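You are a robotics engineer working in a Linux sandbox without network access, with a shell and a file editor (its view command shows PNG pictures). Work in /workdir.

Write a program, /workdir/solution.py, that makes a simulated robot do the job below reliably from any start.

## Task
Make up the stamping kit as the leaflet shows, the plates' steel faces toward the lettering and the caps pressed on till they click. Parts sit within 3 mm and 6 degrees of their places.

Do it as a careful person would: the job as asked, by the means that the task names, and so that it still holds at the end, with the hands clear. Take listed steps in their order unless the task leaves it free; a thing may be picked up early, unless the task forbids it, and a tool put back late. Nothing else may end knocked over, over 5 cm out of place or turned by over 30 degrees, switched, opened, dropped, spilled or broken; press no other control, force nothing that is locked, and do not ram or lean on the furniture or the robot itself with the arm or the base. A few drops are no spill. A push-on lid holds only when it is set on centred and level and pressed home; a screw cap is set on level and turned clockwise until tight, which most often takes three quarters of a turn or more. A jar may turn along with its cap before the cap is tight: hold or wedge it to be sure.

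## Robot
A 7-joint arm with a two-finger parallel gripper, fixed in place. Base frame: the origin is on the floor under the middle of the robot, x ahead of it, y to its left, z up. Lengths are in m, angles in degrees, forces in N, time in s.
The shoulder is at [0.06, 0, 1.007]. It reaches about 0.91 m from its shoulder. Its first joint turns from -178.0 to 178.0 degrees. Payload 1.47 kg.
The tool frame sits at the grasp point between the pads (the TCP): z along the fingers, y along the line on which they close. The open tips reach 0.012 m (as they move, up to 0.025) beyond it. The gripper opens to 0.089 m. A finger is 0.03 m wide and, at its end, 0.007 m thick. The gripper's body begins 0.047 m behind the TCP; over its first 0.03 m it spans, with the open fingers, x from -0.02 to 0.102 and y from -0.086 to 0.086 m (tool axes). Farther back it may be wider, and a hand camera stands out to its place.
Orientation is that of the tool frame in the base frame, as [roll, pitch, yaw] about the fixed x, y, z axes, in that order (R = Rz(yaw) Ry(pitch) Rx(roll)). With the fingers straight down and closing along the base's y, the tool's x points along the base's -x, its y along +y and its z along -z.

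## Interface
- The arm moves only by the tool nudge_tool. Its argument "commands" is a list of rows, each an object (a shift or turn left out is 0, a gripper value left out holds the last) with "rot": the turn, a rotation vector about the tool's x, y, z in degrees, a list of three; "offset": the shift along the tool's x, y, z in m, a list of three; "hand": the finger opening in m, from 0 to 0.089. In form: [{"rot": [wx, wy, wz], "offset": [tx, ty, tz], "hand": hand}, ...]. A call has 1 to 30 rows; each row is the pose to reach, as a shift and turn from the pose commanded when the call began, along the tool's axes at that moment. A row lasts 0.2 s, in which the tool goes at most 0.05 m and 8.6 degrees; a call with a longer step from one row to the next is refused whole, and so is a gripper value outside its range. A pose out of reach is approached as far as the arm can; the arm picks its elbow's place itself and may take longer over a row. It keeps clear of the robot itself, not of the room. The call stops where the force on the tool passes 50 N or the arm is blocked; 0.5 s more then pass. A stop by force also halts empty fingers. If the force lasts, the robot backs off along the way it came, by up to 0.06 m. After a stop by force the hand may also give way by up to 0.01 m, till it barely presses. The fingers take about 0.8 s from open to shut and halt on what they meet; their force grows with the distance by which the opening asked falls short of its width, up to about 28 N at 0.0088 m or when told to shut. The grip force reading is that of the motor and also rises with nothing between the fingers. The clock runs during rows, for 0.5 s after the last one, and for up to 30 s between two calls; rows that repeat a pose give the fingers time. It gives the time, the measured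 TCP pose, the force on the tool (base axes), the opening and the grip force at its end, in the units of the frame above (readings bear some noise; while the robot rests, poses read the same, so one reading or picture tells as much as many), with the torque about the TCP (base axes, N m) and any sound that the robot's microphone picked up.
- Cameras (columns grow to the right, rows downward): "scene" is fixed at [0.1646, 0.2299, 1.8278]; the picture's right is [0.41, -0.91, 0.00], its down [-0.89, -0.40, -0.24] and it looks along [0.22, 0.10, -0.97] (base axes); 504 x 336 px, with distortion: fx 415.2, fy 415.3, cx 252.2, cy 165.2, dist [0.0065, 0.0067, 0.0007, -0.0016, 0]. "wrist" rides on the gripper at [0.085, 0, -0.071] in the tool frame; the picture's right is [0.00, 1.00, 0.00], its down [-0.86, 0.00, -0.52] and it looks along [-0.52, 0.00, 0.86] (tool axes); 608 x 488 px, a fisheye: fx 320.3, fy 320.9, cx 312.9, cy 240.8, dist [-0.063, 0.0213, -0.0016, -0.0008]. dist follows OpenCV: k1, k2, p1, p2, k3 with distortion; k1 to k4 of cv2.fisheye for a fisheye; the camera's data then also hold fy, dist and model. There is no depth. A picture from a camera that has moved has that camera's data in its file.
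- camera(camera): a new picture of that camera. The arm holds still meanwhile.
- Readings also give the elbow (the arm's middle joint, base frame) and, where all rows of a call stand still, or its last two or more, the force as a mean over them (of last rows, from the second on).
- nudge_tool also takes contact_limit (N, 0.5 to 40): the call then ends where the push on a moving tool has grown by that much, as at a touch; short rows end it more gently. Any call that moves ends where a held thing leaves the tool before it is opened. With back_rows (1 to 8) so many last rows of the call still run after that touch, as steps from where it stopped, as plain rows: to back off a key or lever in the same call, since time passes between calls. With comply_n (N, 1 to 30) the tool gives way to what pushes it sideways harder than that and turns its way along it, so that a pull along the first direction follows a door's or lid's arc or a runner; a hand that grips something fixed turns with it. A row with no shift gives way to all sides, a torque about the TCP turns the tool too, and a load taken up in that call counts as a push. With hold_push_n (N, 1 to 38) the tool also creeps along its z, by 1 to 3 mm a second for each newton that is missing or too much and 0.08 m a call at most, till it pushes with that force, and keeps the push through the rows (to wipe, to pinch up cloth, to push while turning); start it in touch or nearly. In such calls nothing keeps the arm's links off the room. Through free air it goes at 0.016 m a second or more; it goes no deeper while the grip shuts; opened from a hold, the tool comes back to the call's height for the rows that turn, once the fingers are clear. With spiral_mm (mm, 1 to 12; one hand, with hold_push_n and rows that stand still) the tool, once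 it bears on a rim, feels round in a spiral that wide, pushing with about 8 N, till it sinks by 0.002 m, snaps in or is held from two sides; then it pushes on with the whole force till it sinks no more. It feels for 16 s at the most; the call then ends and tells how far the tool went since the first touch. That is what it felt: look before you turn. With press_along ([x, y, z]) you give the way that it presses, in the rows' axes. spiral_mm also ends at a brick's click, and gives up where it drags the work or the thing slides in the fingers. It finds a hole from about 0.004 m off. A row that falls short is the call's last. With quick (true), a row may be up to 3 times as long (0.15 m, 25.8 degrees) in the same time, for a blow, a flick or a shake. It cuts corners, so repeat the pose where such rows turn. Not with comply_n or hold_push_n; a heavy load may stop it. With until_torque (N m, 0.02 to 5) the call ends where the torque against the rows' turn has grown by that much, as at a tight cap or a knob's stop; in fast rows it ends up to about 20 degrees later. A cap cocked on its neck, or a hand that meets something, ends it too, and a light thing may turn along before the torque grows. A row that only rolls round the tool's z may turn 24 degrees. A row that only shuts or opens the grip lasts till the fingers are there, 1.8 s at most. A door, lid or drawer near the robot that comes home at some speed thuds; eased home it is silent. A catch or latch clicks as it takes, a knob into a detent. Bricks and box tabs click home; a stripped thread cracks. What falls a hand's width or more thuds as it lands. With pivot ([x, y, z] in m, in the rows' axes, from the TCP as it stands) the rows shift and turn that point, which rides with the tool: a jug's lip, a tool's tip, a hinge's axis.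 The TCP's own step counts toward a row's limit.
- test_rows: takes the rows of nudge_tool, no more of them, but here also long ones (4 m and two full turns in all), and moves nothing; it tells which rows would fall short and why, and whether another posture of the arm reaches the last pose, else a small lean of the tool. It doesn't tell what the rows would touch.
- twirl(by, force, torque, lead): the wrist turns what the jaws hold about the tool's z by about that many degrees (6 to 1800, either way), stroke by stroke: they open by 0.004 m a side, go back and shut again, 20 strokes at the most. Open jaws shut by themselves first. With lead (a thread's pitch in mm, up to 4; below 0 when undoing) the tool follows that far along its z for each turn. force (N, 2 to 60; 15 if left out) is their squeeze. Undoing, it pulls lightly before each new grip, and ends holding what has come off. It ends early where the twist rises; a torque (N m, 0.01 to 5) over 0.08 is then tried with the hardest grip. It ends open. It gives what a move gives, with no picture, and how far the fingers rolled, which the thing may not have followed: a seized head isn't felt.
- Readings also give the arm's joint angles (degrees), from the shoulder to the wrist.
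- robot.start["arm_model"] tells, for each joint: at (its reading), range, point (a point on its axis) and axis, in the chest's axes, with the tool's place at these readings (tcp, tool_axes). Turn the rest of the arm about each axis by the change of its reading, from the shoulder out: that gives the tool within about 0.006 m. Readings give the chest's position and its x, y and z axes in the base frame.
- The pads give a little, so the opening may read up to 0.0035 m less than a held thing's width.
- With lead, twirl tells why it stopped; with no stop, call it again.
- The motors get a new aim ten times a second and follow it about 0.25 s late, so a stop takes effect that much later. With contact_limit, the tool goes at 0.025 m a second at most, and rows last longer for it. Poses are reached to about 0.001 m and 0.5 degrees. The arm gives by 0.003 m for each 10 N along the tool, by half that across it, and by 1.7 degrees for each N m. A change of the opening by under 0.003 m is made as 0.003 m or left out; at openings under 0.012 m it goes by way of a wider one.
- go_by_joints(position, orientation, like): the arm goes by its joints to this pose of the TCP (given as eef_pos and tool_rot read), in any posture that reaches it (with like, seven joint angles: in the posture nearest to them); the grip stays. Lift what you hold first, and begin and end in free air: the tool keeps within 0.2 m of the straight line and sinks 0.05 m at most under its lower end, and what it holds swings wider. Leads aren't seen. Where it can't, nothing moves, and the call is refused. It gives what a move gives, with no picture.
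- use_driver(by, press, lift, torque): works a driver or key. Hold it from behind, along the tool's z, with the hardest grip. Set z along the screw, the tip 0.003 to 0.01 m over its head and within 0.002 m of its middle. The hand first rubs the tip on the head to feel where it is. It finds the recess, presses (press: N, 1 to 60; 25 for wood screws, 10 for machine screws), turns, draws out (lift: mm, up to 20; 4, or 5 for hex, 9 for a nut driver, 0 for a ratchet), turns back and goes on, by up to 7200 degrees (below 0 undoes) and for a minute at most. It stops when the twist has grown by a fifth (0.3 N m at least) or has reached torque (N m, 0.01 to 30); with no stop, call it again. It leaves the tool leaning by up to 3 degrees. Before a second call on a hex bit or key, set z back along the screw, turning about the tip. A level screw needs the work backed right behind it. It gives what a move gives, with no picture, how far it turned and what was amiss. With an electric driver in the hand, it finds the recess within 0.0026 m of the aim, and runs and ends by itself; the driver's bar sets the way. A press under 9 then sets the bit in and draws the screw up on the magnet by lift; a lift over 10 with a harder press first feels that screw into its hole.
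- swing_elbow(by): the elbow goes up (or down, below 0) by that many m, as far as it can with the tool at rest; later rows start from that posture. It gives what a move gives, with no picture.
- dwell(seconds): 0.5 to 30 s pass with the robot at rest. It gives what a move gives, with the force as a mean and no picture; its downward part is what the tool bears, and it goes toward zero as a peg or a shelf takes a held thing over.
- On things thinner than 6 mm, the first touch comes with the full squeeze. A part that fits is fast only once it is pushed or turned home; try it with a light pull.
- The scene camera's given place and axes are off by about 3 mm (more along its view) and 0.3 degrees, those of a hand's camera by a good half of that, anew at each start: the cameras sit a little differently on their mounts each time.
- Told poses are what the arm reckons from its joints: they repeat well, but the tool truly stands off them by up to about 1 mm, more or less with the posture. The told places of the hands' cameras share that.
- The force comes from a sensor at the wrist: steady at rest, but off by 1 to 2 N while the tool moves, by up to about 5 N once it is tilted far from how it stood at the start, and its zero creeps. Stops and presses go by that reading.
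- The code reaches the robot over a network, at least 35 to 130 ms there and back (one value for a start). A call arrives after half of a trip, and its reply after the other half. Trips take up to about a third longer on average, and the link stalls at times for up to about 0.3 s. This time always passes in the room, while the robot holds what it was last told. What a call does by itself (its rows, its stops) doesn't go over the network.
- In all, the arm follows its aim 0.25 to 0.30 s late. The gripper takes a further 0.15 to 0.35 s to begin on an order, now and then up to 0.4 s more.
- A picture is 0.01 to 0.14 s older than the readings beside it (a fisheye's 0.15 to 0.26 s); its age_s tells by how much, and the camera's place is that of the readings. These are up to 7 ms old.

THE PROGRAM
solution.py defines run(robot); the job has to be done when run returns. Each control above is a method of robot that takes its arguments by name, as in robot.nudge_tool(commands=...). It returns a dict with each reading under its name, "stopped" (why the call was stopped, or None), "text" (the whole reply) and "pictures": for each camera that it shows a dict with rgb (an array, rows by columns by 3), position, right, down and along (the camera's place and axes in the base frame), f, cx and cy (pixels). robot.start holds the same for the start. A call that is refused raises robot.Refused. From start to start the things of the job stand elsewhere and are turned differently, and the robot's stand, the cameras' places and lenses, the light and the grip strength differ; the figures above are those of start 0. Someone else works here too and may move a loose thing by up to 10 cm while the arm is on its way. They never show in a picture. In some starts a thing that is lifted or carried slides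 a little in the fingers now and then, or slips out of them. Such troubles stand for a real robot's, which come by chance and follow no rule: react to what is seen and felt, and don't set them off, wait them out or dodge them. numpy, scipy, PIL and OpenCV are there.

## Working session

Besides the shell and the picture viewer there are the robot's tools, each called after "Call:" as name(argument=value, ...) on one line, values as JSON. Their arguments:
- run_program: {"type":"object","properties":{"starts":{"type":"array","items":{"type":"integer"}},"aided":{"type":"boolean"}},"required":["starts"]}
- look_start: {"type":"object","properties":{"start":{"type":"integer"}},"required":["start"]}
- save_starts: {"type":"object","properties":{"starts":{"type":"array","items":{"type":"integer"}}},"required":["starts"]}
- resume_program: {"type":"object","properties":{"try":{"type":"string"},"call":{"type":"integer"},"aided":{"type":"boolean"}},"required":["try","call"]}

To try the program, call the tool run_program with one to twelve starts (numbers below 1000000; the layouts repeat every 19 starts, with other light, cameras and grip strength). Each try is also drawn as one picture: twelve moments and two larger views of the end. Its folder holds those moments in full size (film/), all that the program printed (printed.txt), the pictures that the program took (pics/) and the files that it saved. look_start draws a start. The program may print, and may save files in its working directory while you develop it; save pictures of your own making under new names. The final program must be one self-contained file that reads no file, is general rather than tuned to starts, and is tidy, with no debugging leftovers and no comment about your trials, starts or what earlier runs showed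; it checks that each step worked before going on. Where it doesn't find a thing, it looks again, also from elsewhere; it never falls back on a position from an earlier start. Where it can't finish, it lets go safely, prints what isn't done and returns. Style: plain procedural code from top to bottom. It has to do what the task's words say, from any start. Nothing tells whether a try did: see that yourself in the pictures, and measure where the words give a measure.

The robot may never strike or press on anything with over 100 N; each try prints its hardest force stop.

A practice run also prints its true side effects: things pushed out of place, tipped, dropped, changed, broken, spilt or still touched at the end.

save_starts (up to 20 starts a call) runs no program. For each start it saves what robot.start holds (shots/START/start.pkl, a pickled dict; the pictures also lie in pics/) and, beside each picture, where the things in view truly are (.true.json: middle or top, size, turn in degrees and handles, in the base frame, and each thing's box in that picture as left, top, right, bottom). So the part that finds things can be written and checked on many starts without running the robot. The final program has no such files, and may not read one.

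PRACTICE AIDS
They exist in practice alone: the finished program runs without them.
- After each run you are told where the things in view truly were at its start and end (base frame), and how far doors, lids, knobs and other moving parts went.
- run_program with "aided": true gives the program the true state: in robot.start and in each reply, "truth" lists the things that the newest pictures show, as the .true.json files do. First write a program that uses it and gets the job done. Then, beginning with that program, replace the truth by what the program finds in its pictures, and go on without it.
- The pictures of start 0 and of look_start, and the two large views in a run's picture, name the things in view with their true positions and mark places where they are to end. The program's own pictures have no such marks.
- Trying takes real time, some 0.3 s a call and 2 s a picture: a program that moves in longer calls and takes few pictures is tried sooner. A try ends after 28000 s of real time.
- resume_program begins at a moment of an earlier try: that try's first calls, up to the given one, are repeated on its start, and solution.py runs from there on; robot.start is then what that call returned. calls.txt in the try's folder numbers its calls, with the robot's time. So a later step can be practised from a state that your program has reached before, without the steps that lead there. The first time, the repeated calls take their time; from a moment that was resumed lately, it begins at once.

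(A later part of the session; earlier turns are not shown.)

```bash
cd /workdir && cat src/c_find.py
```

```text
# ---------------------------------------------------------------- finding things

def frame_on(axis):
    side = unit(np.cross(axis, [0.6, 0.8, 0.0]) if abs(axis[2]) > 0.999 else np.cross(UP, axis))
    return np.array([np.cross(side, axis), side, axis]).T


def blob_centre(views, colour, guess):
    """The point where the lines of sight to the patch of that colour nearest to the guess meet."""
    offsets = np.array([(a, b) for a in range(-8, 9) for b in range(-8, 9) if a * a + b * b <= 64]) * 0.003
    for _ in range(6):
        normal, pull = 0.02 * np.eye(3), np.zeros(3)
        for view in views:
            across = frame_on(unit(guess - view["eye"]))[:, :2]
            pixels = project(view, guess + offsets @ across.T)
            weight = sample(view["is"][colour], pixels) * sample(view["free"], pixels)
            normal += weight.mean() * across @ across.T
            pull += across @ (weight @ offsets) / len(weight)
        guess = guess + np.linalg.solve(normal, pull)
    return guess


def pose_round(kind, colour, guess, views, others):
    """Fits a round part that may stand, lie, lean or be upside down near the guess."""
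    centre = blob_centre(views, colour, guess)
    scale = 0.2 / min(np.linalg.norm(view["eye"] - centre) for view in views)
    axes = [UP, -UP] + [turn("yz", [tilt, h]) @ UP for tilt, step in ((90, 45), (45, 60)) for h in range(0, 360, step)]
    tries = []
    for axis in axes if kind != "cap" else axes[:1] + axes[2:6] + axes[10:]:
        part = new_part(kind, colour, centre, frame_on(axis))
        part["p"] = centre + axis * {"polish": 0.013, "barrel": 0.005}.get(kind, 0)
        tries.append(fit(part, views, [0.006] * 3 + [20, 20, 0], [round(r * scale) + 2 for r in (9, 6, 3)], others))
    tries.sort(key=lambda part: -part["match"])
    tries = [fit(part, views, [0.006] * 3 + [20, 20, 0], (5, 4, 3, 2, 2), others) for part in tries[:5]]
    best = max(tries, key=lambda part: part["match"])
    if kind == "cap" and best["R"][2, 2] < 0:
        best["R"] = frame_on(-best["R"][:, 2])
    for part in tries:
        for end in (UP, -UP):
            if angle(part["R"][:, 2], end) < 25:
                level = fit(dict(part, R=frame_on(end)), views, [0.006] * 3 + [0] * 3, (3, 2, 2), others)
                level["match"] += 0.15 if angle(part["R"][:, 2], end) < 11 else 0.04
                best = max(best, level, key=lambda part: part["match"])
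    return best


def pose_flat(kind, colour, p, R, views, others):
    """Fits a plate or the scraper; its y axis then points to the coloured back, away from the steel face."""
    part = fit(new_part(kind, colour, p, R), views, [0.005, 0.005, 0.003, 3, 2, 5], (7, 5, 3, 2, 2), others)
    face = placed(part, np.array([(x, 0, z) for x in np.arange(-0.05, 0.051, 0.005) for z in (0.004, 0.010, 0.016)]))
    vote = 0.0
    for view in views:
        side = unit(view["eye"] - part["p"]) @ part["R"][:, 1]
        pixels = project(view, face)
        visible = sample(view["free"], pixels) * ~hidden(face, view["eye"], others)
        vote += side * (abs(side) > 0.15) * visible @ (sample(view["is"][colour], pixels) - 0.5)
    if (vote if kind == "plate" else part["R"][:, 1] @ world["leaflet"]["R"][:, 1]) < 0:
        part["R"] = part["R"] @ turn("z", 180)
    return part


def floor_plan(views, height, colours):
    """For each cell of a level grid, how surely the views show each of the colours there."""
    cells = np.dstack([GRID, np.full(GRID.shape[:2], height)])
    sums, count = {name: 0.0 for name in colours}, 0.0
    for view in views:
        pixels = project(view, cells)
        weight = sample(view["free"], pixels) * np.clip(unit(view["eye"] - cells)[..., 2] - 0.35, 0, 1)
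        count = count + weight
        for name in colours:
            sums[name] = sums[name] + weight * sample(view["is"][name], pixels)
    return {name: np.float32(total / (count + 0.05)) for name, total in sums.items()}


def best_fits(plan, zones, yaws, count=1):
    """The places and yaws at which a pattern of weighted rectangles (x0, x1, y0, y1, weight) suits the plan best."""
    span, scores, found = np.arange(-62, 63) * CELL, [], []
    for yaw in yaws:
        x, y = np.moveaxis(np.dstack(np.meshgrid(span, span, indexing="ij")) @ turn("z", yaw)[:2, :2], 2, 0)
        kernel = 0.0
        for x0, x1, y0, y1, weight in zones:
            inside = (x >= x0) & (x <= x1) & (y >= y0) & (y <= y1)
            kernel = kernel + weight * inside / inside.sum()
        scores.append(cv2.filter2D(plan, -1, np.float32(kernel), borderType=cv2.BORDER_CONSTANT))
    scores = np.array(scores)
    for _ in range(count):
        k, i, j = np.unravel_index(scores.argmax(), scores.shape)
        found.append((GRID[i, j], yaws[k]))
        scores[:, np.linalg.norm(GRID - GRID[i, j], axis=2) < 0.08] = -np.inf
    return found


def best_match(things):
    return max(things, key=lambda thing: thing["match"])


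def find_caddy(views, table):
    x, y, z = CADDY / 2
    plan = floor_plan(views, table + z, ["caddy"])["caddy"]
    centre, yaw = best_fits(plan, [(-x, x, -y, y, 1.7), (-x - 0.02, x + 0.02, -y - 0.02, y + 0.02, -1)], range(0, 180, 4))[0]
    return best_match(fit(new_caddy([*centre, table + z], turn("z", yaw + flip)), views, [0.02, 0.02, 0.01, 0, 0, 5],
                          (10, 7, 5, 3, 2, 2)) for flip in (0, 180))


def find_leaflet(views):
    """The leaflet, found by the white margin along its foot; it faces the robot."""
    x, plan = LEAFLET[0] / 2, floor_plan(views, world["table"], ["white", "ground", "caddy"])
    zones = [(-x, x, 0, 0.016, 1), (-x, x, -0.02, 0, -1), (-x - 0.04, -x, -0.01, 0.03, -0.3), (x, x + 0.04, -0.01, 0.03, -0.3)]
    near = np.linalg.norm(GRID - world["caddy"]["p"][:2], axis=2) < 0.6
    yaws, tries = bearing(world["caddy"]["p"]) + np.arange(-160, -19, 3), []
    for place, yaw in best_fits((plan["white"] - plan["ground"] - plan["caddy"]) * near, zones, yaws, 6):
        R = turn("xz", [-LEAFLET_LEAN, yaw])
        sheet = box([*place, world["table"]] + R[:, 2] * LEAFLET[2] / 2, R, LEAFLET, "white")
        tries.append(fit(sheet, views, [0.01, 0.01, 0.01, 1, 2, 3], (12, 8, 5, 3)))
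        if tries[-1]["match"] > 0.7:
            break
    return best_match(tries)


def blank_leaflet(views):
    """Takes the leaflet with its printed parts out of the views."""
    rim = placed(world["leaflet"], np.array([(x, 0, z) for x in np.linspace(-0.52, 0.52, 9) for z in (-0.5, 0.52)]) * LEAFLET)
    for view in views:
        cv2.fillConvexPoly(view["free"], cv2.convexHull(project(view, rim).round().astype(np.int32)), 0)


def find_mats(views):
    """Finds the two flat mats, where the table is bare, and boxes round the other lavender things: heaps of cloth."""
    plan = floor_plan(views, world["table"] + MAT / 2, ["table", "mat"])
    world.update(mats=[], heaps=[], bare=plan["table"] + plan["mat"])
    cover = (1 - plan["table"]) * cv2.dilate(np.float32(plan["mat"] > 0.3), np.ones((13, 13)))
    cover[spacing(world["caddy"], GRID) < 0] = 0
    for size in MATS:
        x, y, z = size / 2
        centre, yaw = best_fits(cover, [(-x, x, -y, y, 2), (-x - 0.016, x + 0.016, -y - 0.016, y + 0.016, -1.3)], range(0, 180, 3))[0]
        mat = best_match(fit(box([*centre, world["table"] + z], turn("z", yaw + more), size, "mat"), views,
                             [0.01, 0.01, 0, 0, 0, 3], (7, 4, 2, 2), [world["caddy"]]) for more in (0, 90))
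        world["mats"].append(mat)
        cover[spacing(mat, GRID) < 0.02] = 0
    count, label = cv2.connectedComponents(np.uint8(cover * plan["mat"] > 0.2))
    for cells in (GRID[label == k] for k in range(1, count)):
        if len(cells) * CELL ** 2 > 0.004:
            centre, size, yaw = cv2.minAreaRect(np.float32(cells))
            world["heaps"].append(block([*centre, world["table"]], turn("z", yaw), [*np.add(size, 0.01), 0.12]))


def find_walls(views):
    """For each cell of the grid, its distance from the nearest wall."""
    plan = floor_plan(views, world["table"], ["white", "grey"])
    solid = cv2.morphologyEx(np.uint8(plan["white"] + plan["grey"] > 0.7), cv2.MORPH_OPEN, np.ones((18, 18)))
    solid[np.linalg.norm(GRID - arm["shoulder"][:2], axis=2) < 0.45] = 0
    return np.minimum(cv2.distanceTransform(1 - solid, cv2.DIST_L2, 5) * CELL, 1.0)


def best_views(views, point, others, count):
    """The nearest views in which the point is in plain sight."""
    def remoteness(view):
        pixels = project(view, point + corners(np.full(3, 0.02)))
        blocked = 1 - sample(view["free"], pixels).mean() + hidden(point[None], view["eye"], others)[0]
        return np.linalg.norm(view["eye"] - point) + 0.5 * blocked
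    return sorted(views, key=remoteness)[:count]


def credit(part):
    """How sure a fitted part is: well matched, seen enough, and resting on something."""
    off = max(world["table"] - foot(part), foot(part) - ground(part["p"][:2]) - CADDY[2] * (spacing(world["caddy"], part["p"][:2]) < 0.01))
    return part["match"] * min(1, 0.3 + part["seen"] / 80) - 25 * max(0, off - 0.008 * (1 + (part["kind"] in FLAT)))


def find_flat(views, kind, colour):
    """The plate or scraper of that colour, found by its upper edge."""
    x, _, z = FLAT[kind] / 2
    tops = floor_plan(views, world["table"] + MAT + 2 * z - 0.004, [colour])[colour]
    centre, yaw = best_fits(tops, [(-x, x, -0.004, 0.004, 1.5), (-x - 0.02, x + 0.02, -0.016, 0.016, -1)], range(0, 180, 6))[0]
    return pose_flat(kind, colour, [*centre, world["table"] + MAT + z], turn("z", yaw), views, known_parts())


def find_round(views, kind, colour, count):
    """Fits round parts to the strongest patches of their colour, till that many are sure."""
    plan = floor_plan(views, world["table"] + 0.022, [colour])[colour]
    score = cv2.GaussianBlur(plan, (0, 0), 1.5) - cv2.GaussianBlur(plan, (0, 0), 8)
    score[np.min([spacing(thing, GRID) for thing in world["mats"] + [world["caddy"]]], 0) > 0.3] = 0
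    score[(world["walls"] < 0.03) | (np.linalg.norm(GRID - arm["shoulder"][:2], axis=2) < 0.2)] = 0
    score[spacing(world["leaflet"], GRID) < -0.005] = 0
    score[spacing(world["caddy"], GRID) < -0.012] *= 0.5
    for other in known_parts():
        score[spacing(other, GRID) < 0.003] = 0
    found, others = [], known_parts() + [world["caddy"]]
    while score.max() > 0.08 and len(found) < count + 4 and sum(credit(part) > 0.6 for part in found) < count:
        guess = np.r_[GRID[np.unravel_index(score.argmax(), score.shape)], world["table"] + 0.022]
        score[np.linalg.norm(GRID - guess[:2], axis=2) < 0.025] = 0
        found.append(pose_round(kind, colour, guess, best_views(views, guess, others, 3), others))
    return found


def read_fixtures(views, table):
    """Finds the caddy on a table of about that height, then the leaflet and the walls."""
    caddy = find_caddy(views, table)
    if caddy["match"] < 0.35:
        return False
    move_caddy(caddy)
    if not world["surveys"]:
        world["table"] = caddy["p"][2] - CADDY[2] / 2
    world["leaflet"] = find_leaflet(views)
    blank_leaflet(views)
    world["walls"] = find_walls(views)
    return world["leaflet"]["match"] > 0.35


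def read_parts(views):
    """Finds the parts that are neither set nor held, and the rack that the flat ones stand in."""
    wanted = [step[:2] for k, step in enumerate(KIT) if k not in world["set"]]
    if arm["held"]:
        wanted.remove(name_of(arm["held"]))
    earlier, world["parts"] = world["parts"], []
    for name in sorted(set(wanted), key=lambda name: (name[0] in ROUND, wanted.index(name))):
        found = [find_flat(views, *name)] if name[0] in FLAT else find_round(views, *name, wanted.count(name))
        others = known_parts() + [world["caddy"]]
        found += [fit(part, best_views(views, part["p"], others, 3), [0.002] * 3 + [3, 3, 0], (4, 2, 2), others)
                  for part in earlier if name_of(part) == name]
        for part in sorted(found, key=credit, reverse=True):
            apart = all(np.linalg.norm(part["p"] - other["p"]) > 0.02 for other in known_parts())
            if name in wanted and apart and credit(part) > 0.2:
                world["parts"].append(part)
                wanted.remove(name)
    slots = [block([*part["p"][:2], world["table"] + MAT], part["R"], [0.150, 0.038, 2 * DEPTH])
             for part in world["parts"] if part["kind"] in FLAT and spacing(world["mats"][0], part["p"][:2]) < 0]
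    world["rack"] = slots + [old for old in world["rack"] if all(spacing(slot, old["p"][:2]) > 0 for slot in slots)]


def move_caddy(caddy):
    """Takes the caddy's new pose, and carries the parts that are set in it along."""
    for part in world["set"].values():
        part["p"] = placed(caddy, (part["p"] - world["caddy"]["p"]) @ world["caddy"]["R"])
        part["R"] = caddy["R"] @ world["caddy"]["R"].T @ part["R"]
    world["caddy"] = caddy
```

```bash
cd /workdir && cat src/d_plan.py src/e_move.py
```

```text
# ---------------------------------------------------------------- planning

def read_arm_model(start):
    model, axes, origin = start["arm_model"], np.array(start["chest axes"]), np.array(start["chest position"])
    arm.update(rest=np.array(model["at"]), pivots=model["point"] @ axes + origin, axes=unit(model["axis"] @ axes),
               rest_p=model["tcp"] @ axes + origin, rest_R=(model["tool_axes"] @ axes).T)
    arm["shoulder"] = arm["pivots"][1]


def forward(joints):
    """Tool positions and frames for rows of joint angles, with each joint's pivot and axis."""
    R, shift, pivots, axes = np.tile(np.eye(3), (len(joints), 1, 1)), 0.0, [], []
    for pivot, axis, change in zip(arm["pivots"], arm["axes"], np.radians(joints - arm["rest"]).T):
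        pivots.append(R @ pivot + shift)
        axes.append(R @ axis)
        R = R @ Rotation.from_rotvec(change[:, None] * axis).as_matrix()
        shift = pivots[-1] - R @ pivot
    return R @ arm["rest_p"] + shift, R @ arm["rest_R"], np.stack(pivots, 1), np.stack(axes, 1)


def postures(points, frames):
    """Joint angles with the elbow up for tool poses, and their strain: infinite where a pose is out of reach."""
    swing = bearing(points - 0.27 * frames[:, :, 2] - arm["shoulder"])
    heading = bearing(frames[:, :, 0] - frames[:, 2:, 0] * frames[:, :, 2] / (frames[:, 2:, 2] - 1))
    joints = np.tile([0.0, 0, 0, 100, 0, 80, 0], (len(points), 1))
    joints[:, 0], joints[:, 6] = swing, (swing - heading + 180) % 360 - 180
    for _ in range(14):
        p, R, pivots, axes = forward(joints)
        miss = np.c_[points - p, 0.3 * Rotation.from_matrix(frames @ R.transpose(0, 2, 1)).as_rotvec()]
        slopes = np.concatenate([np.cross(axes, p[:, None] - pivots), 0.3 * axes], 2)
        slopes[:, 2] = 0
        step = np.degrees(np.linalg.solve(slopes @ slopes.transpose(0, 2, 1) + 1e-4 * np.eye(7), slopes @ miss[..., None]))[..., 0]
        joints += step / np.maximum(1, abs(step).max(1, keepdims=True) / 20)
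    joints[:, 6] = (joints[:, 6] + 180) % 360 - 180
    room = np.minimum(joints - JOINTS[0], JOINTS[1] - joints)
    reached = (room.min(1) > 0) & (np.linalg.norm(miss, axis=1) < 0.001)
    return joints, np.where(reached, 3 * np.exp(-abs(room) / 10).sum(1) + abs(joints[:, 6]) / 300, np.inf)


def skin(thing, pitch):
    """Points on the faces of a thing's box."""
    points = combinations(*[np.linspace(-0.5, 0.5, int(np.ceil(length / pitch)) + 1) for length in thing["size"]]).T
    return placed(thing, points[abs(points).max(1) > 0.499] * thing["size"])


def hand_points(gap):
    pieces = finger_blocks(gap) + [block(p, np.eye(3), size) for p, size in HAND]
    return np.vstack([skin(piece, 0.008 + 0.11 * max(0, -piece["p"][2])) for piece in pieces])


def distance(thing, points):
    """Signed distance of points from a thing."""
    local = (points - thing["p"]) @ thing["R"]
    if thing.get("kind") in ROUND:
        radial = np.hypot(local[:, 0], local[:, 1])
        excess = [np.c_[radial - ends[:, 0].max(), abs(local[:, 2] - (ends[0, 2] + ends[-1, 2]) / 2) - np.ptp(ends[:, 2]) / 2]
                  for ends, _ in thing["sections"]]
    else:
        excess = [abs(local) - thing["size"] / 2]
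    return np.min([np.linalg.norm(np.maximum(e, 0), axis=1) + np.minimum(e.max(1), 0) for e in excess], 0)


def solids(but=None):
    """Everything that stands on the table, except the flat mats."""
    things = known_parts() + world["rack"] + world["heaps"] + [world["caddy"], world["leaflet"]]
    return [thing for thing in things if thing is not but]


def ground(places):
    """The height of the table or the mat at places (x, y)."""
    return world["table"] + MAT * np.any([spacing(mat, places) < 0.002 for mat in world["mats"]], 0)


def cell_of(places):
    index = np.round((places[..., :2] - GRID[0, 0]) / CELL).astype(int)
    return tuple(np.moveaxis(np.clip(index, 0, np.array(GRID.shape[:2]) - 1), -1, 0))


def clearances(points, frames, shape, things):
    """For each tool pose, how far the shape's points stay from the table, the walls, the mats and each of the things."""
    cloud = points[:, None] + shape @ frames.transpose(0, 2, 1)
    gaps = [cloud[..., 2].min(1) - world["table"], world["walls"][cell_of(cloud)].min(1) - 0.02]
    for thing in world["mats"] + things:
        reach = abs(thing["R"]) @ thing["size"] / 2 + 0.03
        near = abs(cloud[..., 2] - thing["p"][2]) < reach[2]
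        near[near] = (abs(cloud[near][:, :2] - thing["p"][:2]) < reach[:2]).all(1)
        gap = np.full(near.shape, 0.05)
        gap[near] = distance(thing, cloud[near]) - 0.008 * (thing is world["leaflet"])
        gaps.append(gap.min(1))
    return np.array(gaps).T


def judge(points, frames, gap, things, least=0.001, backs=(0, 0.02, 0.045)):
    """The cost of bringing the hand to each pose along its fingers: infinite where it would touch or not reach."""
    shape, cost = hand_points(gap), np.full(len(points), np.inf)
    able = np.flatnonzero(points[:, 2] + (frames[:, 2] @ shape.T).min(1) > world["table"] + least)
    if len(able):
        cost[able] = postures(points[able], frames[able])[1]
    able = np.flatnonzero(cost < np.inf)
    for chunk in (able[k:k + 200] for k in range(0, len(able), 200)):
        gaps = np.min([clearances(points[chunk] - back * frames[chunk, :, 2], frames[chunk], shape, things) for back in backs], 0)
        risk = 12 * np.exp(-np.maximum(gaps - least, 0) / 0.004)
        risk[:, 0] *= 0.4
        risk[:, 2:2 + len(world["mats"])] *= 0.4
        cost[chunk] += np.where(gaps.min(1) > least, risk.sum(1), np.inf)
    return cost


def plan_seating(part, seat):
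    """A grasp that takes an upright part straight to its seat: (position, frame, opening, width) and the seat's frame."""
    _, _, tip, width = SEATING[part["kind"]]
    spins = (0, 180) if part["kind"] in FLAT else range(0, 360, 10)
    lean, higher, spin = combinations((0, 8, -8, 16, -16, 24, -24), (0, 0.002, 0.004), spins)
    frames = tool_frame(spin, lean)
    points = (tip + higher - part["size"][2] / 2)[:, None] * UP - TIP * frames[:, :, 2]
    give = judge(placed(seat, points), seat["R"] @ frames, width + 0.009, solids(part)) + abs(lean) / 2 + higher / 0.0005
    ends = np.arange(len(give))
    if part["kind"] in ROUND:
        first = ends - ends % len(spins)
        ends = first + give.reshape(-1, len(spins)).argmin(1)[first // len(spins)]
    best = (np.inf, None, None)
    for spare, worry in ((0.015, 0), (0.009, 2)):
        cost = judge(placed(part, points), part["R"] @ frames, width + spare, solids(part)) + give[ends] + worry
        k = cost.argmin()
        if cost[k] < best[0]:
            grasp = (placed(part, points[k]), part["R"] @ frames[k], width + spare, width)
            best = (cost[k], grasp, seat["R"] @ frames[ends[k]])
    return best


def free_spots(part):
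    """The best places to put a part down, with their cost. Only what lies between the big things is surely table."""
    places = GRID[::4, ::4].reshape(-1, 2)
    known = world["mats"] + world["heaps"] + [world["caddy"], world["leaflet"]]
    hull = cv2.convexHull(np.float32(np.vstack([placed(thing, corners(thing["size"]))[:, :2] for thing in known])))
    places = places[[cv2.pointPolygonTest(hull, place, True) > 0.015 for place in places.tolist()]]
    room = np.min([spacing(thing, places) for thing in solids(part) + world["shunned"]], 0)
    edge = np.min([abs(spacing(mat, places)) for mat in world["mats"]], 0)
    bare = cv2.blur(world["bare"], (9, 9))[cell_of(places)]
    behind = (places - world["leaflet"]["p"][:2]) @ unit(world["leaflet"]["R"][:2, 1]) > -0.08
    cost = 30 * np.exp(-room / 0.02) + 20 * np.exp(-edge / 0.012) + 4 * (1 - bare) + 3 * np.linalg.norm(places - part["p"][:2], axis=1)
    cost += ((np.linalg.norm(places - arm["shoulder"][:2], axis=1) - 0.5) / 0.12) ** 2
    order = []
    for k in np.argsort(cost):
        if room[k] > 0.03 and edge[k] > 0.02 and not behind[k] and all(np.linalg.norm(places[k] - places[j]) > 0.02 for j in order):
            order.append(k)
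    return places[order[:40]], cost[order[:40]]


def holds(part):
    """Ways to hold a round part, by a waist or by its ends: width, then tool frames and TCPs in its frame, and costs."""
    ways = []
    for height, width in WAISTS[part["kind"]]:
        lean, side, depth = combinations(np.arange(-180, 180, 7.5), np.arange(-2, 3) * 0.004, (0.004, 0.008))
        ways.append((width, height - part["size"][2] / 2, tool_frame(0, lean), side, depth, 3 * (width < 0.02)))
    end, side, depth = combinations((90, -90), np.arange(-3, 4) * 0.004, (0.004, 0.008))
    ways.append((part["size"][2], 0, turn("x", end[:, None]) @ tool_frame(0), side, depth, 8))
    for width, height, frames, side, depth, cost in ways:
        offsets = height * UP - side[:, None] * frames[:, :, 0] - (tip_reach(width) - depth)[:, None] * frames[:, :, 2]
        cloud = offsets[:, None] + hand_points(width + 0.003) @ frames.transpose(0, 2, 1)
        free = distance(dict(part, p=np.zeros(3), R=np.eye(3)), cloud.reshape(-1, 3)).reshape(len(side), -1).min(1) > 0.0005
        yield width, frames[free], offsets[free], (cost + (side / 0.006) ** 2 + (0.008 - depth) / 0.002)[free]


def put_leans(part, width, frames, offsets):
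    """For each hold, the cost, the hand's lean and the TCP's height for putting the part down upright or else lying."""
    leans = np.arange(-60, 61, 3.75)
    ups = tool_frame(0, leans)[:, 2]
    vertical = ups @ frames.transpose(0, 2, 1)
    surface = np.vstack([points for points, _ in part["sections"]])
    resting = (vertical @ offsets[..., None])[..., 0] - (vertical @ surface.T).min(2)
    fall = np.maximum(0.002 - (ups @ hand_points(width + 0.012).T).min(1) - resting, 0)
    tilts = angle(vertical, UP)
    cost = np.where(tilts < 12, (tilts / 5) ** 2, np.where(abs(tilts - 90) < 2, 40, np.inf))
    cost = np.where(fall < 0.007, cost + fall / 0.001 + (leans / 30) ** 2, np.inf)
    best = np.arange(len(cost)), cost.argmin(1)
    return cost[best], leans[best[1]], (resting + fall)[best]


def plan_putting(part, width, frame, offset):
    """Where to put a round part down from a hold; if it comes to lie, then so that it can be stood up from there."""
    (worry,), (lean,), (height,) = put_leans(part, width, frame[None], offset[None])
    spots, cost = free_spots(part)
    if not len(spots) or worry == np.inf:
        return np.inf, None
    index, heading = combinations(range(len(spots)), range(0, 360, 15))
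    spots, frames = np.c_[spots, ground(spots)][index.astype(int)], tool_frame(heading, lean)
    poses = frames @ frame.T
    points = spots + poses @ offset * [1, 1, 0] + height * UP
    cost = cost[index.astype(int)] + judge(points, frames, width + 0.012, solids(part))
    if abs(poses[0, 2, 2]) < 0.5:
        nexts = [tool_frame(bearing(-np.sign(slant) * poses[:, :, 2]), slant) for slant in (58, -32)]
        cost += np.min([judge(spots + 0.024 * UP - 0.02 * R[:, :, 2], R, 0.045, solids(part)) for R in nexts], 0).clip(0, 60)
    k = cost.argmin()
    return cost[k], (points[k], frames[k])


def plan_staging(part):
    """A grasp and a pose in which to put a round part down: upright if the hand can turn that far, else lying."""
    options = []
    for width, frames, offsets, worry in holds(part):
        worry = worry + put_leans(part, width, frames, offsets)[0]
        hold, spin = combinations(np.flatnonzero(worry < np.inf), range(0, 360, 15))
        poses = part["R"] @ turn("z", spin[:, None])
        R = poses @ frames[hold.astype(int)]
        steep = (R[:, 2, 2] < -0.47) & (abs(R[:, 2, 1]) < 0.55)
        hold, R = hold[steep].astype(int), R[steep]
        points = part["p"] + (poses[steep] @ offsets[hold, :, None])[..., 0]
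        for spare, more in ((0.015, 0), (0.009, 2)):
            cost = judge(points, R, width + spare, solids(part)) + worry[hold] + more + 3 * (1 + R[:, 2, 2]) + 8 * R[:, 2, 1] ** 2
            options += [(cost[k], (points[k], R[k], width + spare, width), frames[hold[k]], offsets[hold[k]])
                        for k in np.argsort(cost)[:4] if cost[k] < np.inf]
    best = (np.inf, None, None)
    for cost, grasp, frame, offset in sorted(options, key=lambda option: option[0]):
        if cost + 15 < best[0]:
            worry, end = plan_putting(part, grasp[3], frame, offset)
            best = min(best, (cost + worry, grasp, end), key=lambda plan: plan[0])
    return best


def plan_route(p, R, gap):
    """Way points from here to a pose: up, across by turning the joints evenly, and down. The first clear one, or the best."""
    shape = hand_points(gap)
    if arm["held"]:
        shape = np.vstack([shape, skin(arm["held"], 0.01)])
    ends, frames = np.array([arm["p"], p]), np.array([arm["R"], R])
    inward, things, best = unit((arm["shoulder"] - ends) * [1, 1, 0]), solids(), (-np.inf, None)
    enough = min(0.018, clearances(ends, frames, shape, things).min() - 0.001)
    for height, pull in sorted(combinations(np.arange(0.075, 0.4, 0.03), (0, 0.04, 0.1, 0.18)).T.tolist(), key=sum):
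        vias = ends.copy()
        vias[:, 2] = np.maximum(ends[:, 2], world["table"] + height - (frames[:, 2] @ shape.T).min(1))
        vias += inward * np.minimum(pull, np.linalg.norm((vias - arm["shoulder"])[:, :2], axis=1) - 0.38).clip(0)[:, None]
        joints, strain = postures(vias, frames)
        count = 2 + int(max(abs(joints[1] - joints[0]).max() / 5, np.linalg.norm(vias[1] - vias[0]) / 0.025))
        points, turns = forward(np.linspace(*joints, count))[:2]
        points[:, 2] = np.linspace(*vias[:, 2], count)
        points[[0, -1]], turns[[0, -1]] = vias, frames
        legs = np.linspace(ends, vias, 7)[1:]
        room = min(clearances(points, turns, shape, things).min() - 0.018,
                   clearances(legs.reshape(-1, 3), np.tile(frames, (6, 1, 1)), shape, things).min() - enough)
        room = min(room, 0) - 0.01 * (strain.sum() == np.inf)
        if room > best[0]:
            best = (room, (points, turns, joints[1]))
        if room == 0:
            break
    return best[1]


# ---------------------------------------------------------------- moving and looking

def note(reply):
    """Keeps the readings of a reply, and notices a click or the loss of the held part."""
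    arm.update(p=np.array(reply["eef_pos"], float), R=turn("xyz", reply["tool_rot"]), gap=reply["finger_gap"],
               stopped=reply["stopped"])
    arm["clicked"] |= any(word in str(reply.get("heard")) for word in ("snap", "click"))
    if arm["held"] and arm["gap"] < 0.4 * arm["width"]:
        world["parts"].append(arm["taken"])
        arm["held"], world["stale"] = None, True


def nudge(rows, **options):
    note(arm["robot"].nudge_tool(commands=rows, **options))


def grip(gap):
    nudge([{"hand": float(min(gap, WIDE))}])


def follow(points, frames, step=0.04, **options):
    """Leads the tool through the poses in rows that are short enough; False if it was stopped."""
    left = list(zip(points, frames))
    for _ in range(12):
        rows, p, R = [], arm["p"], arm["R"]
        while left and len(rows) < 30 and np.linalg.norm(turn_between(arm["R"], R)) < 150:
            spin = turn_between(R, left[0][1])
            share = 1 / max(1, np.ceil(max(np.linalg.norm(left[0][0] - p) / step, np.linalg.norm(spin) / 7.5)))
            p, R = p + share * (left[0][0] - p), R @ Rotation.from_rotvec(share * spin, degrees=True).as_matrix()
            rows.append({"offset": ((p - arm["p"]) @ arm["R"]).tolist(), "rot": turn_between(arm["R"], R).tolist()})
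            left = left[1:] if share == 1 else left
        nudge(rows, **options)
        if arm["stopped"] or not left:
            break
    return not arm["stopped"]


def move(p, R=None, **options):
    return follow([p], [arm["R"] if R is None else R], **options)


def is_at(p, R, shift, degrees):
    return np.linalg.norm(arm["p"] - p) < shift and np.linalg.norm(turn_between(arm["R"], R)) < degrees


def settle(p, R):
    """Takes out the small error with which a move ends."""
    for _ in range(3):
        if is_at(p, R, 0.0003, 0.3) or not move(p, R):
            break


def swing_to(p, R):
    """Goes by the joints to a pose in free air, into the posture with the elbow up."""
    try:
        note(arm["robot"].go_by_joints(position=list(p), like=postures(p[None], R[None])[0][0].tolist(),
                                       orientation=Rotation.from_matrix(R).as_euler("xyz", degrees=True).tolist()))
    except arm["robot"].Refused:
        return False
    return True


def travel(p, R, gap=None):
    """Goes to a pose over the things, changing the opening on the way; False if it didn't get there as it set out."""
    held = arm["held"]
    points, frames, _ = plan_route(p, R, arm["gap"] if gap is None else gap)
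    if gap is not None and abs(gap - arm["gap"]) > 0.002:
        if not is_at(points[0], frames[0], 0.003, 3) and not move(points[0]):
            return False
        grip(gap)
    if not follow([*points, p], [*frames, R]):
        return False
    if not is_at(p, R, 0.008, 4):
        high = max(p[2], world["table"] + 0.3) * UP
        if not (move(arm["p"] * [1, 1, 0] + high) and swing_to(p * [1, 1, 0] + high, R) and move(p, R)):
            return False
    return is_at(p, R, 0.008, 4) and arm["held"] is held


def carried():
    """The held part where it is now."""
    return dict(arm["held"], p=arm["p"] + arm["R"] @ arm["held"]["p"], R=arm["R"] @ arm["held"]["R"])


def look():
    """A view from where the hand is, once it is still; the held part is blanked out, except in "unblanked"."""
    nudge([{}, {}])
    view = new_view(arm["robot"].camera(camera="wrist")["pictures"]["wrist"], arm["p"], arm["R"], arm["gap"])
    view["unblanked"] = view["free"].copy()
    if arm["held"]:
        for points, _ in arm["held"]["sections"]:
            pixels = project(view, placed(carried(), points * 1.08))
            cv2.fillConvexPoly(view["free"], cv2.convexHull(pixels.round().astype(np.int32)), 0)
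    return view


def look_closely(thing, count, reach=0.2, views=()):
    """Adds that many views of a thing, each from a side that differs from the earlier ones."""
    heading, height, roll, far = combinations(range(0, 360, 15), (48, 58, 70), (0, 25, -25, 50, -50), (1, 1.3))
    frames = tool_frame(heading, height - 59) @ Rotation.from_rotvec(np.radians(roll)[:, None] * CAMERA_AXIS).as_matrix()
    backs = -frames @ CAMERA_AXIS
    eyes = thing["p"] + (reach * far)[:, None] * backs
    points, gap = eyes - frames @ CAMERA, arm["gap"] if arm["held"] else WIDE
    cost = judge(points, frames, gap, solids(), 0.02, (0,)) + abs(roll) / 25 + (height - 48) / 12 + 6 * (far - 1)
    spots = placed(thing, corners(thing["size"]) * [0.5, 0.5, 0.6] + [0, 0, 0.15 * thing["size"][2]])
    for k in np.flatnonzero(cost < np.inf):
        cost[k] += 6 * hidden(spots, eyes[k], solids(thing)).mean()
    if thing.get("kind") in FLAT:
        cost += 10 * np.clip(0.45 - abs(backs @ thing["R"][:, 1]), 0, 1)
    views, wanted = list(views), len(views) + count
    for _ in range(count + 2):
        alike = sum(np.clip(70 - angle(backs, unit(view["eye"] - thing["p"])), 0, 70) ** 2 / 300 for view in views)
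        k = np.argmin(cost + alike + np.linalg.norm(turn_between(arm["R"], frames), axis=1) / 300)
        if len(views) < wanted and cost[k] < np.inf:
            cost[k] = np.inf
            if travel(points[k], frames[k], None if arm["held"] else WIDE):
                views.append(look())
    return views


def overlook(azimuth, radius, lean):
    """The pose high over the table from which the camera surveys it."""
    return arm["shoulder"] + turn("z", azimuth) @ [radius, 0, 0.07], tool_frame(azimuth, lean)


def first_look():
    """Calibrates the camera by the fingers and finds roughly where the caddy and the leaflet stand."""
    grip(WIDE)
    move(np.r_[arm["p"][:2], max(arm["p"][2], arm["shoulder"][2] + 0.11)])
    views = []
    for azimuth, radius, lean in ((15, 0.42, 40), (-10, 0.36, 30), (40, 0.32, 25), (-40, 0.32, 25), (70, 0.3, 25)):
        pose = overlook(azimuth, radius, lean)
        if swing_to(*pose) or move(*pose):
            views.append(look())
            calibrate(views, (12, 8, 5, 3, 2, 2))
        if len(views) > 1 and any(read_fixtures(views, height) for height in TABLE_HEIGHTS[:2 * len(views) - 3]):
            return True
    return False


def survey():
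    """Looks the table over from many places, each time from slightly other ones, and builds the world anew."""
    middle = bearing(world["caddy"]["p"] - arm["shoulder"]) + (0, 6, -6)[world["surveys"] % 3]
    places = [(middle + a, 0.42, 40) for a in (-36, -12, 12, 36)] + [(middle + a, 0.30, 22) for a in (42, 14, -14, -42)]
    far = [look() for place in places if travel(*overlook(*place), None if arm["held"] else WIDE)]
    world["surveys"] += 1
    if len(far) < 3 or not read_fixtures(far, world["table"]):
        return False
    find_mats(far)
    near = look_closely(world["caddy"], 3, 0.28)
    blank_leaflet(near)
    if not world["set"] and not arm["held"]:
        calibrate(far + near, (4, 3, 2, 2), world["caddy"])
        world["table"] = world["caddy"]["p"][2] - CADDY[2] / 2
    caddy = dict(world["caddy"], p=np.r_[world["caddy"]["p"][:2], world["table"] + CADDY[2] / 2])
    move_caddy(fit(caddy, near + far, [0.003, 0.003, 0, 0, 0, 1], (4, 2, 2), world["set"].values()))
    read_parts(far + near)
    if len(known_parts()) + bool(arm["held"]) < len(KIT):
        more = [view for mat in world["mats"] for view in look_closely(mat, 3, 0.28)]
        blank_leaflet(more)
        read_parts(far + near + more)
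    world["stale"] = False
    return True
```

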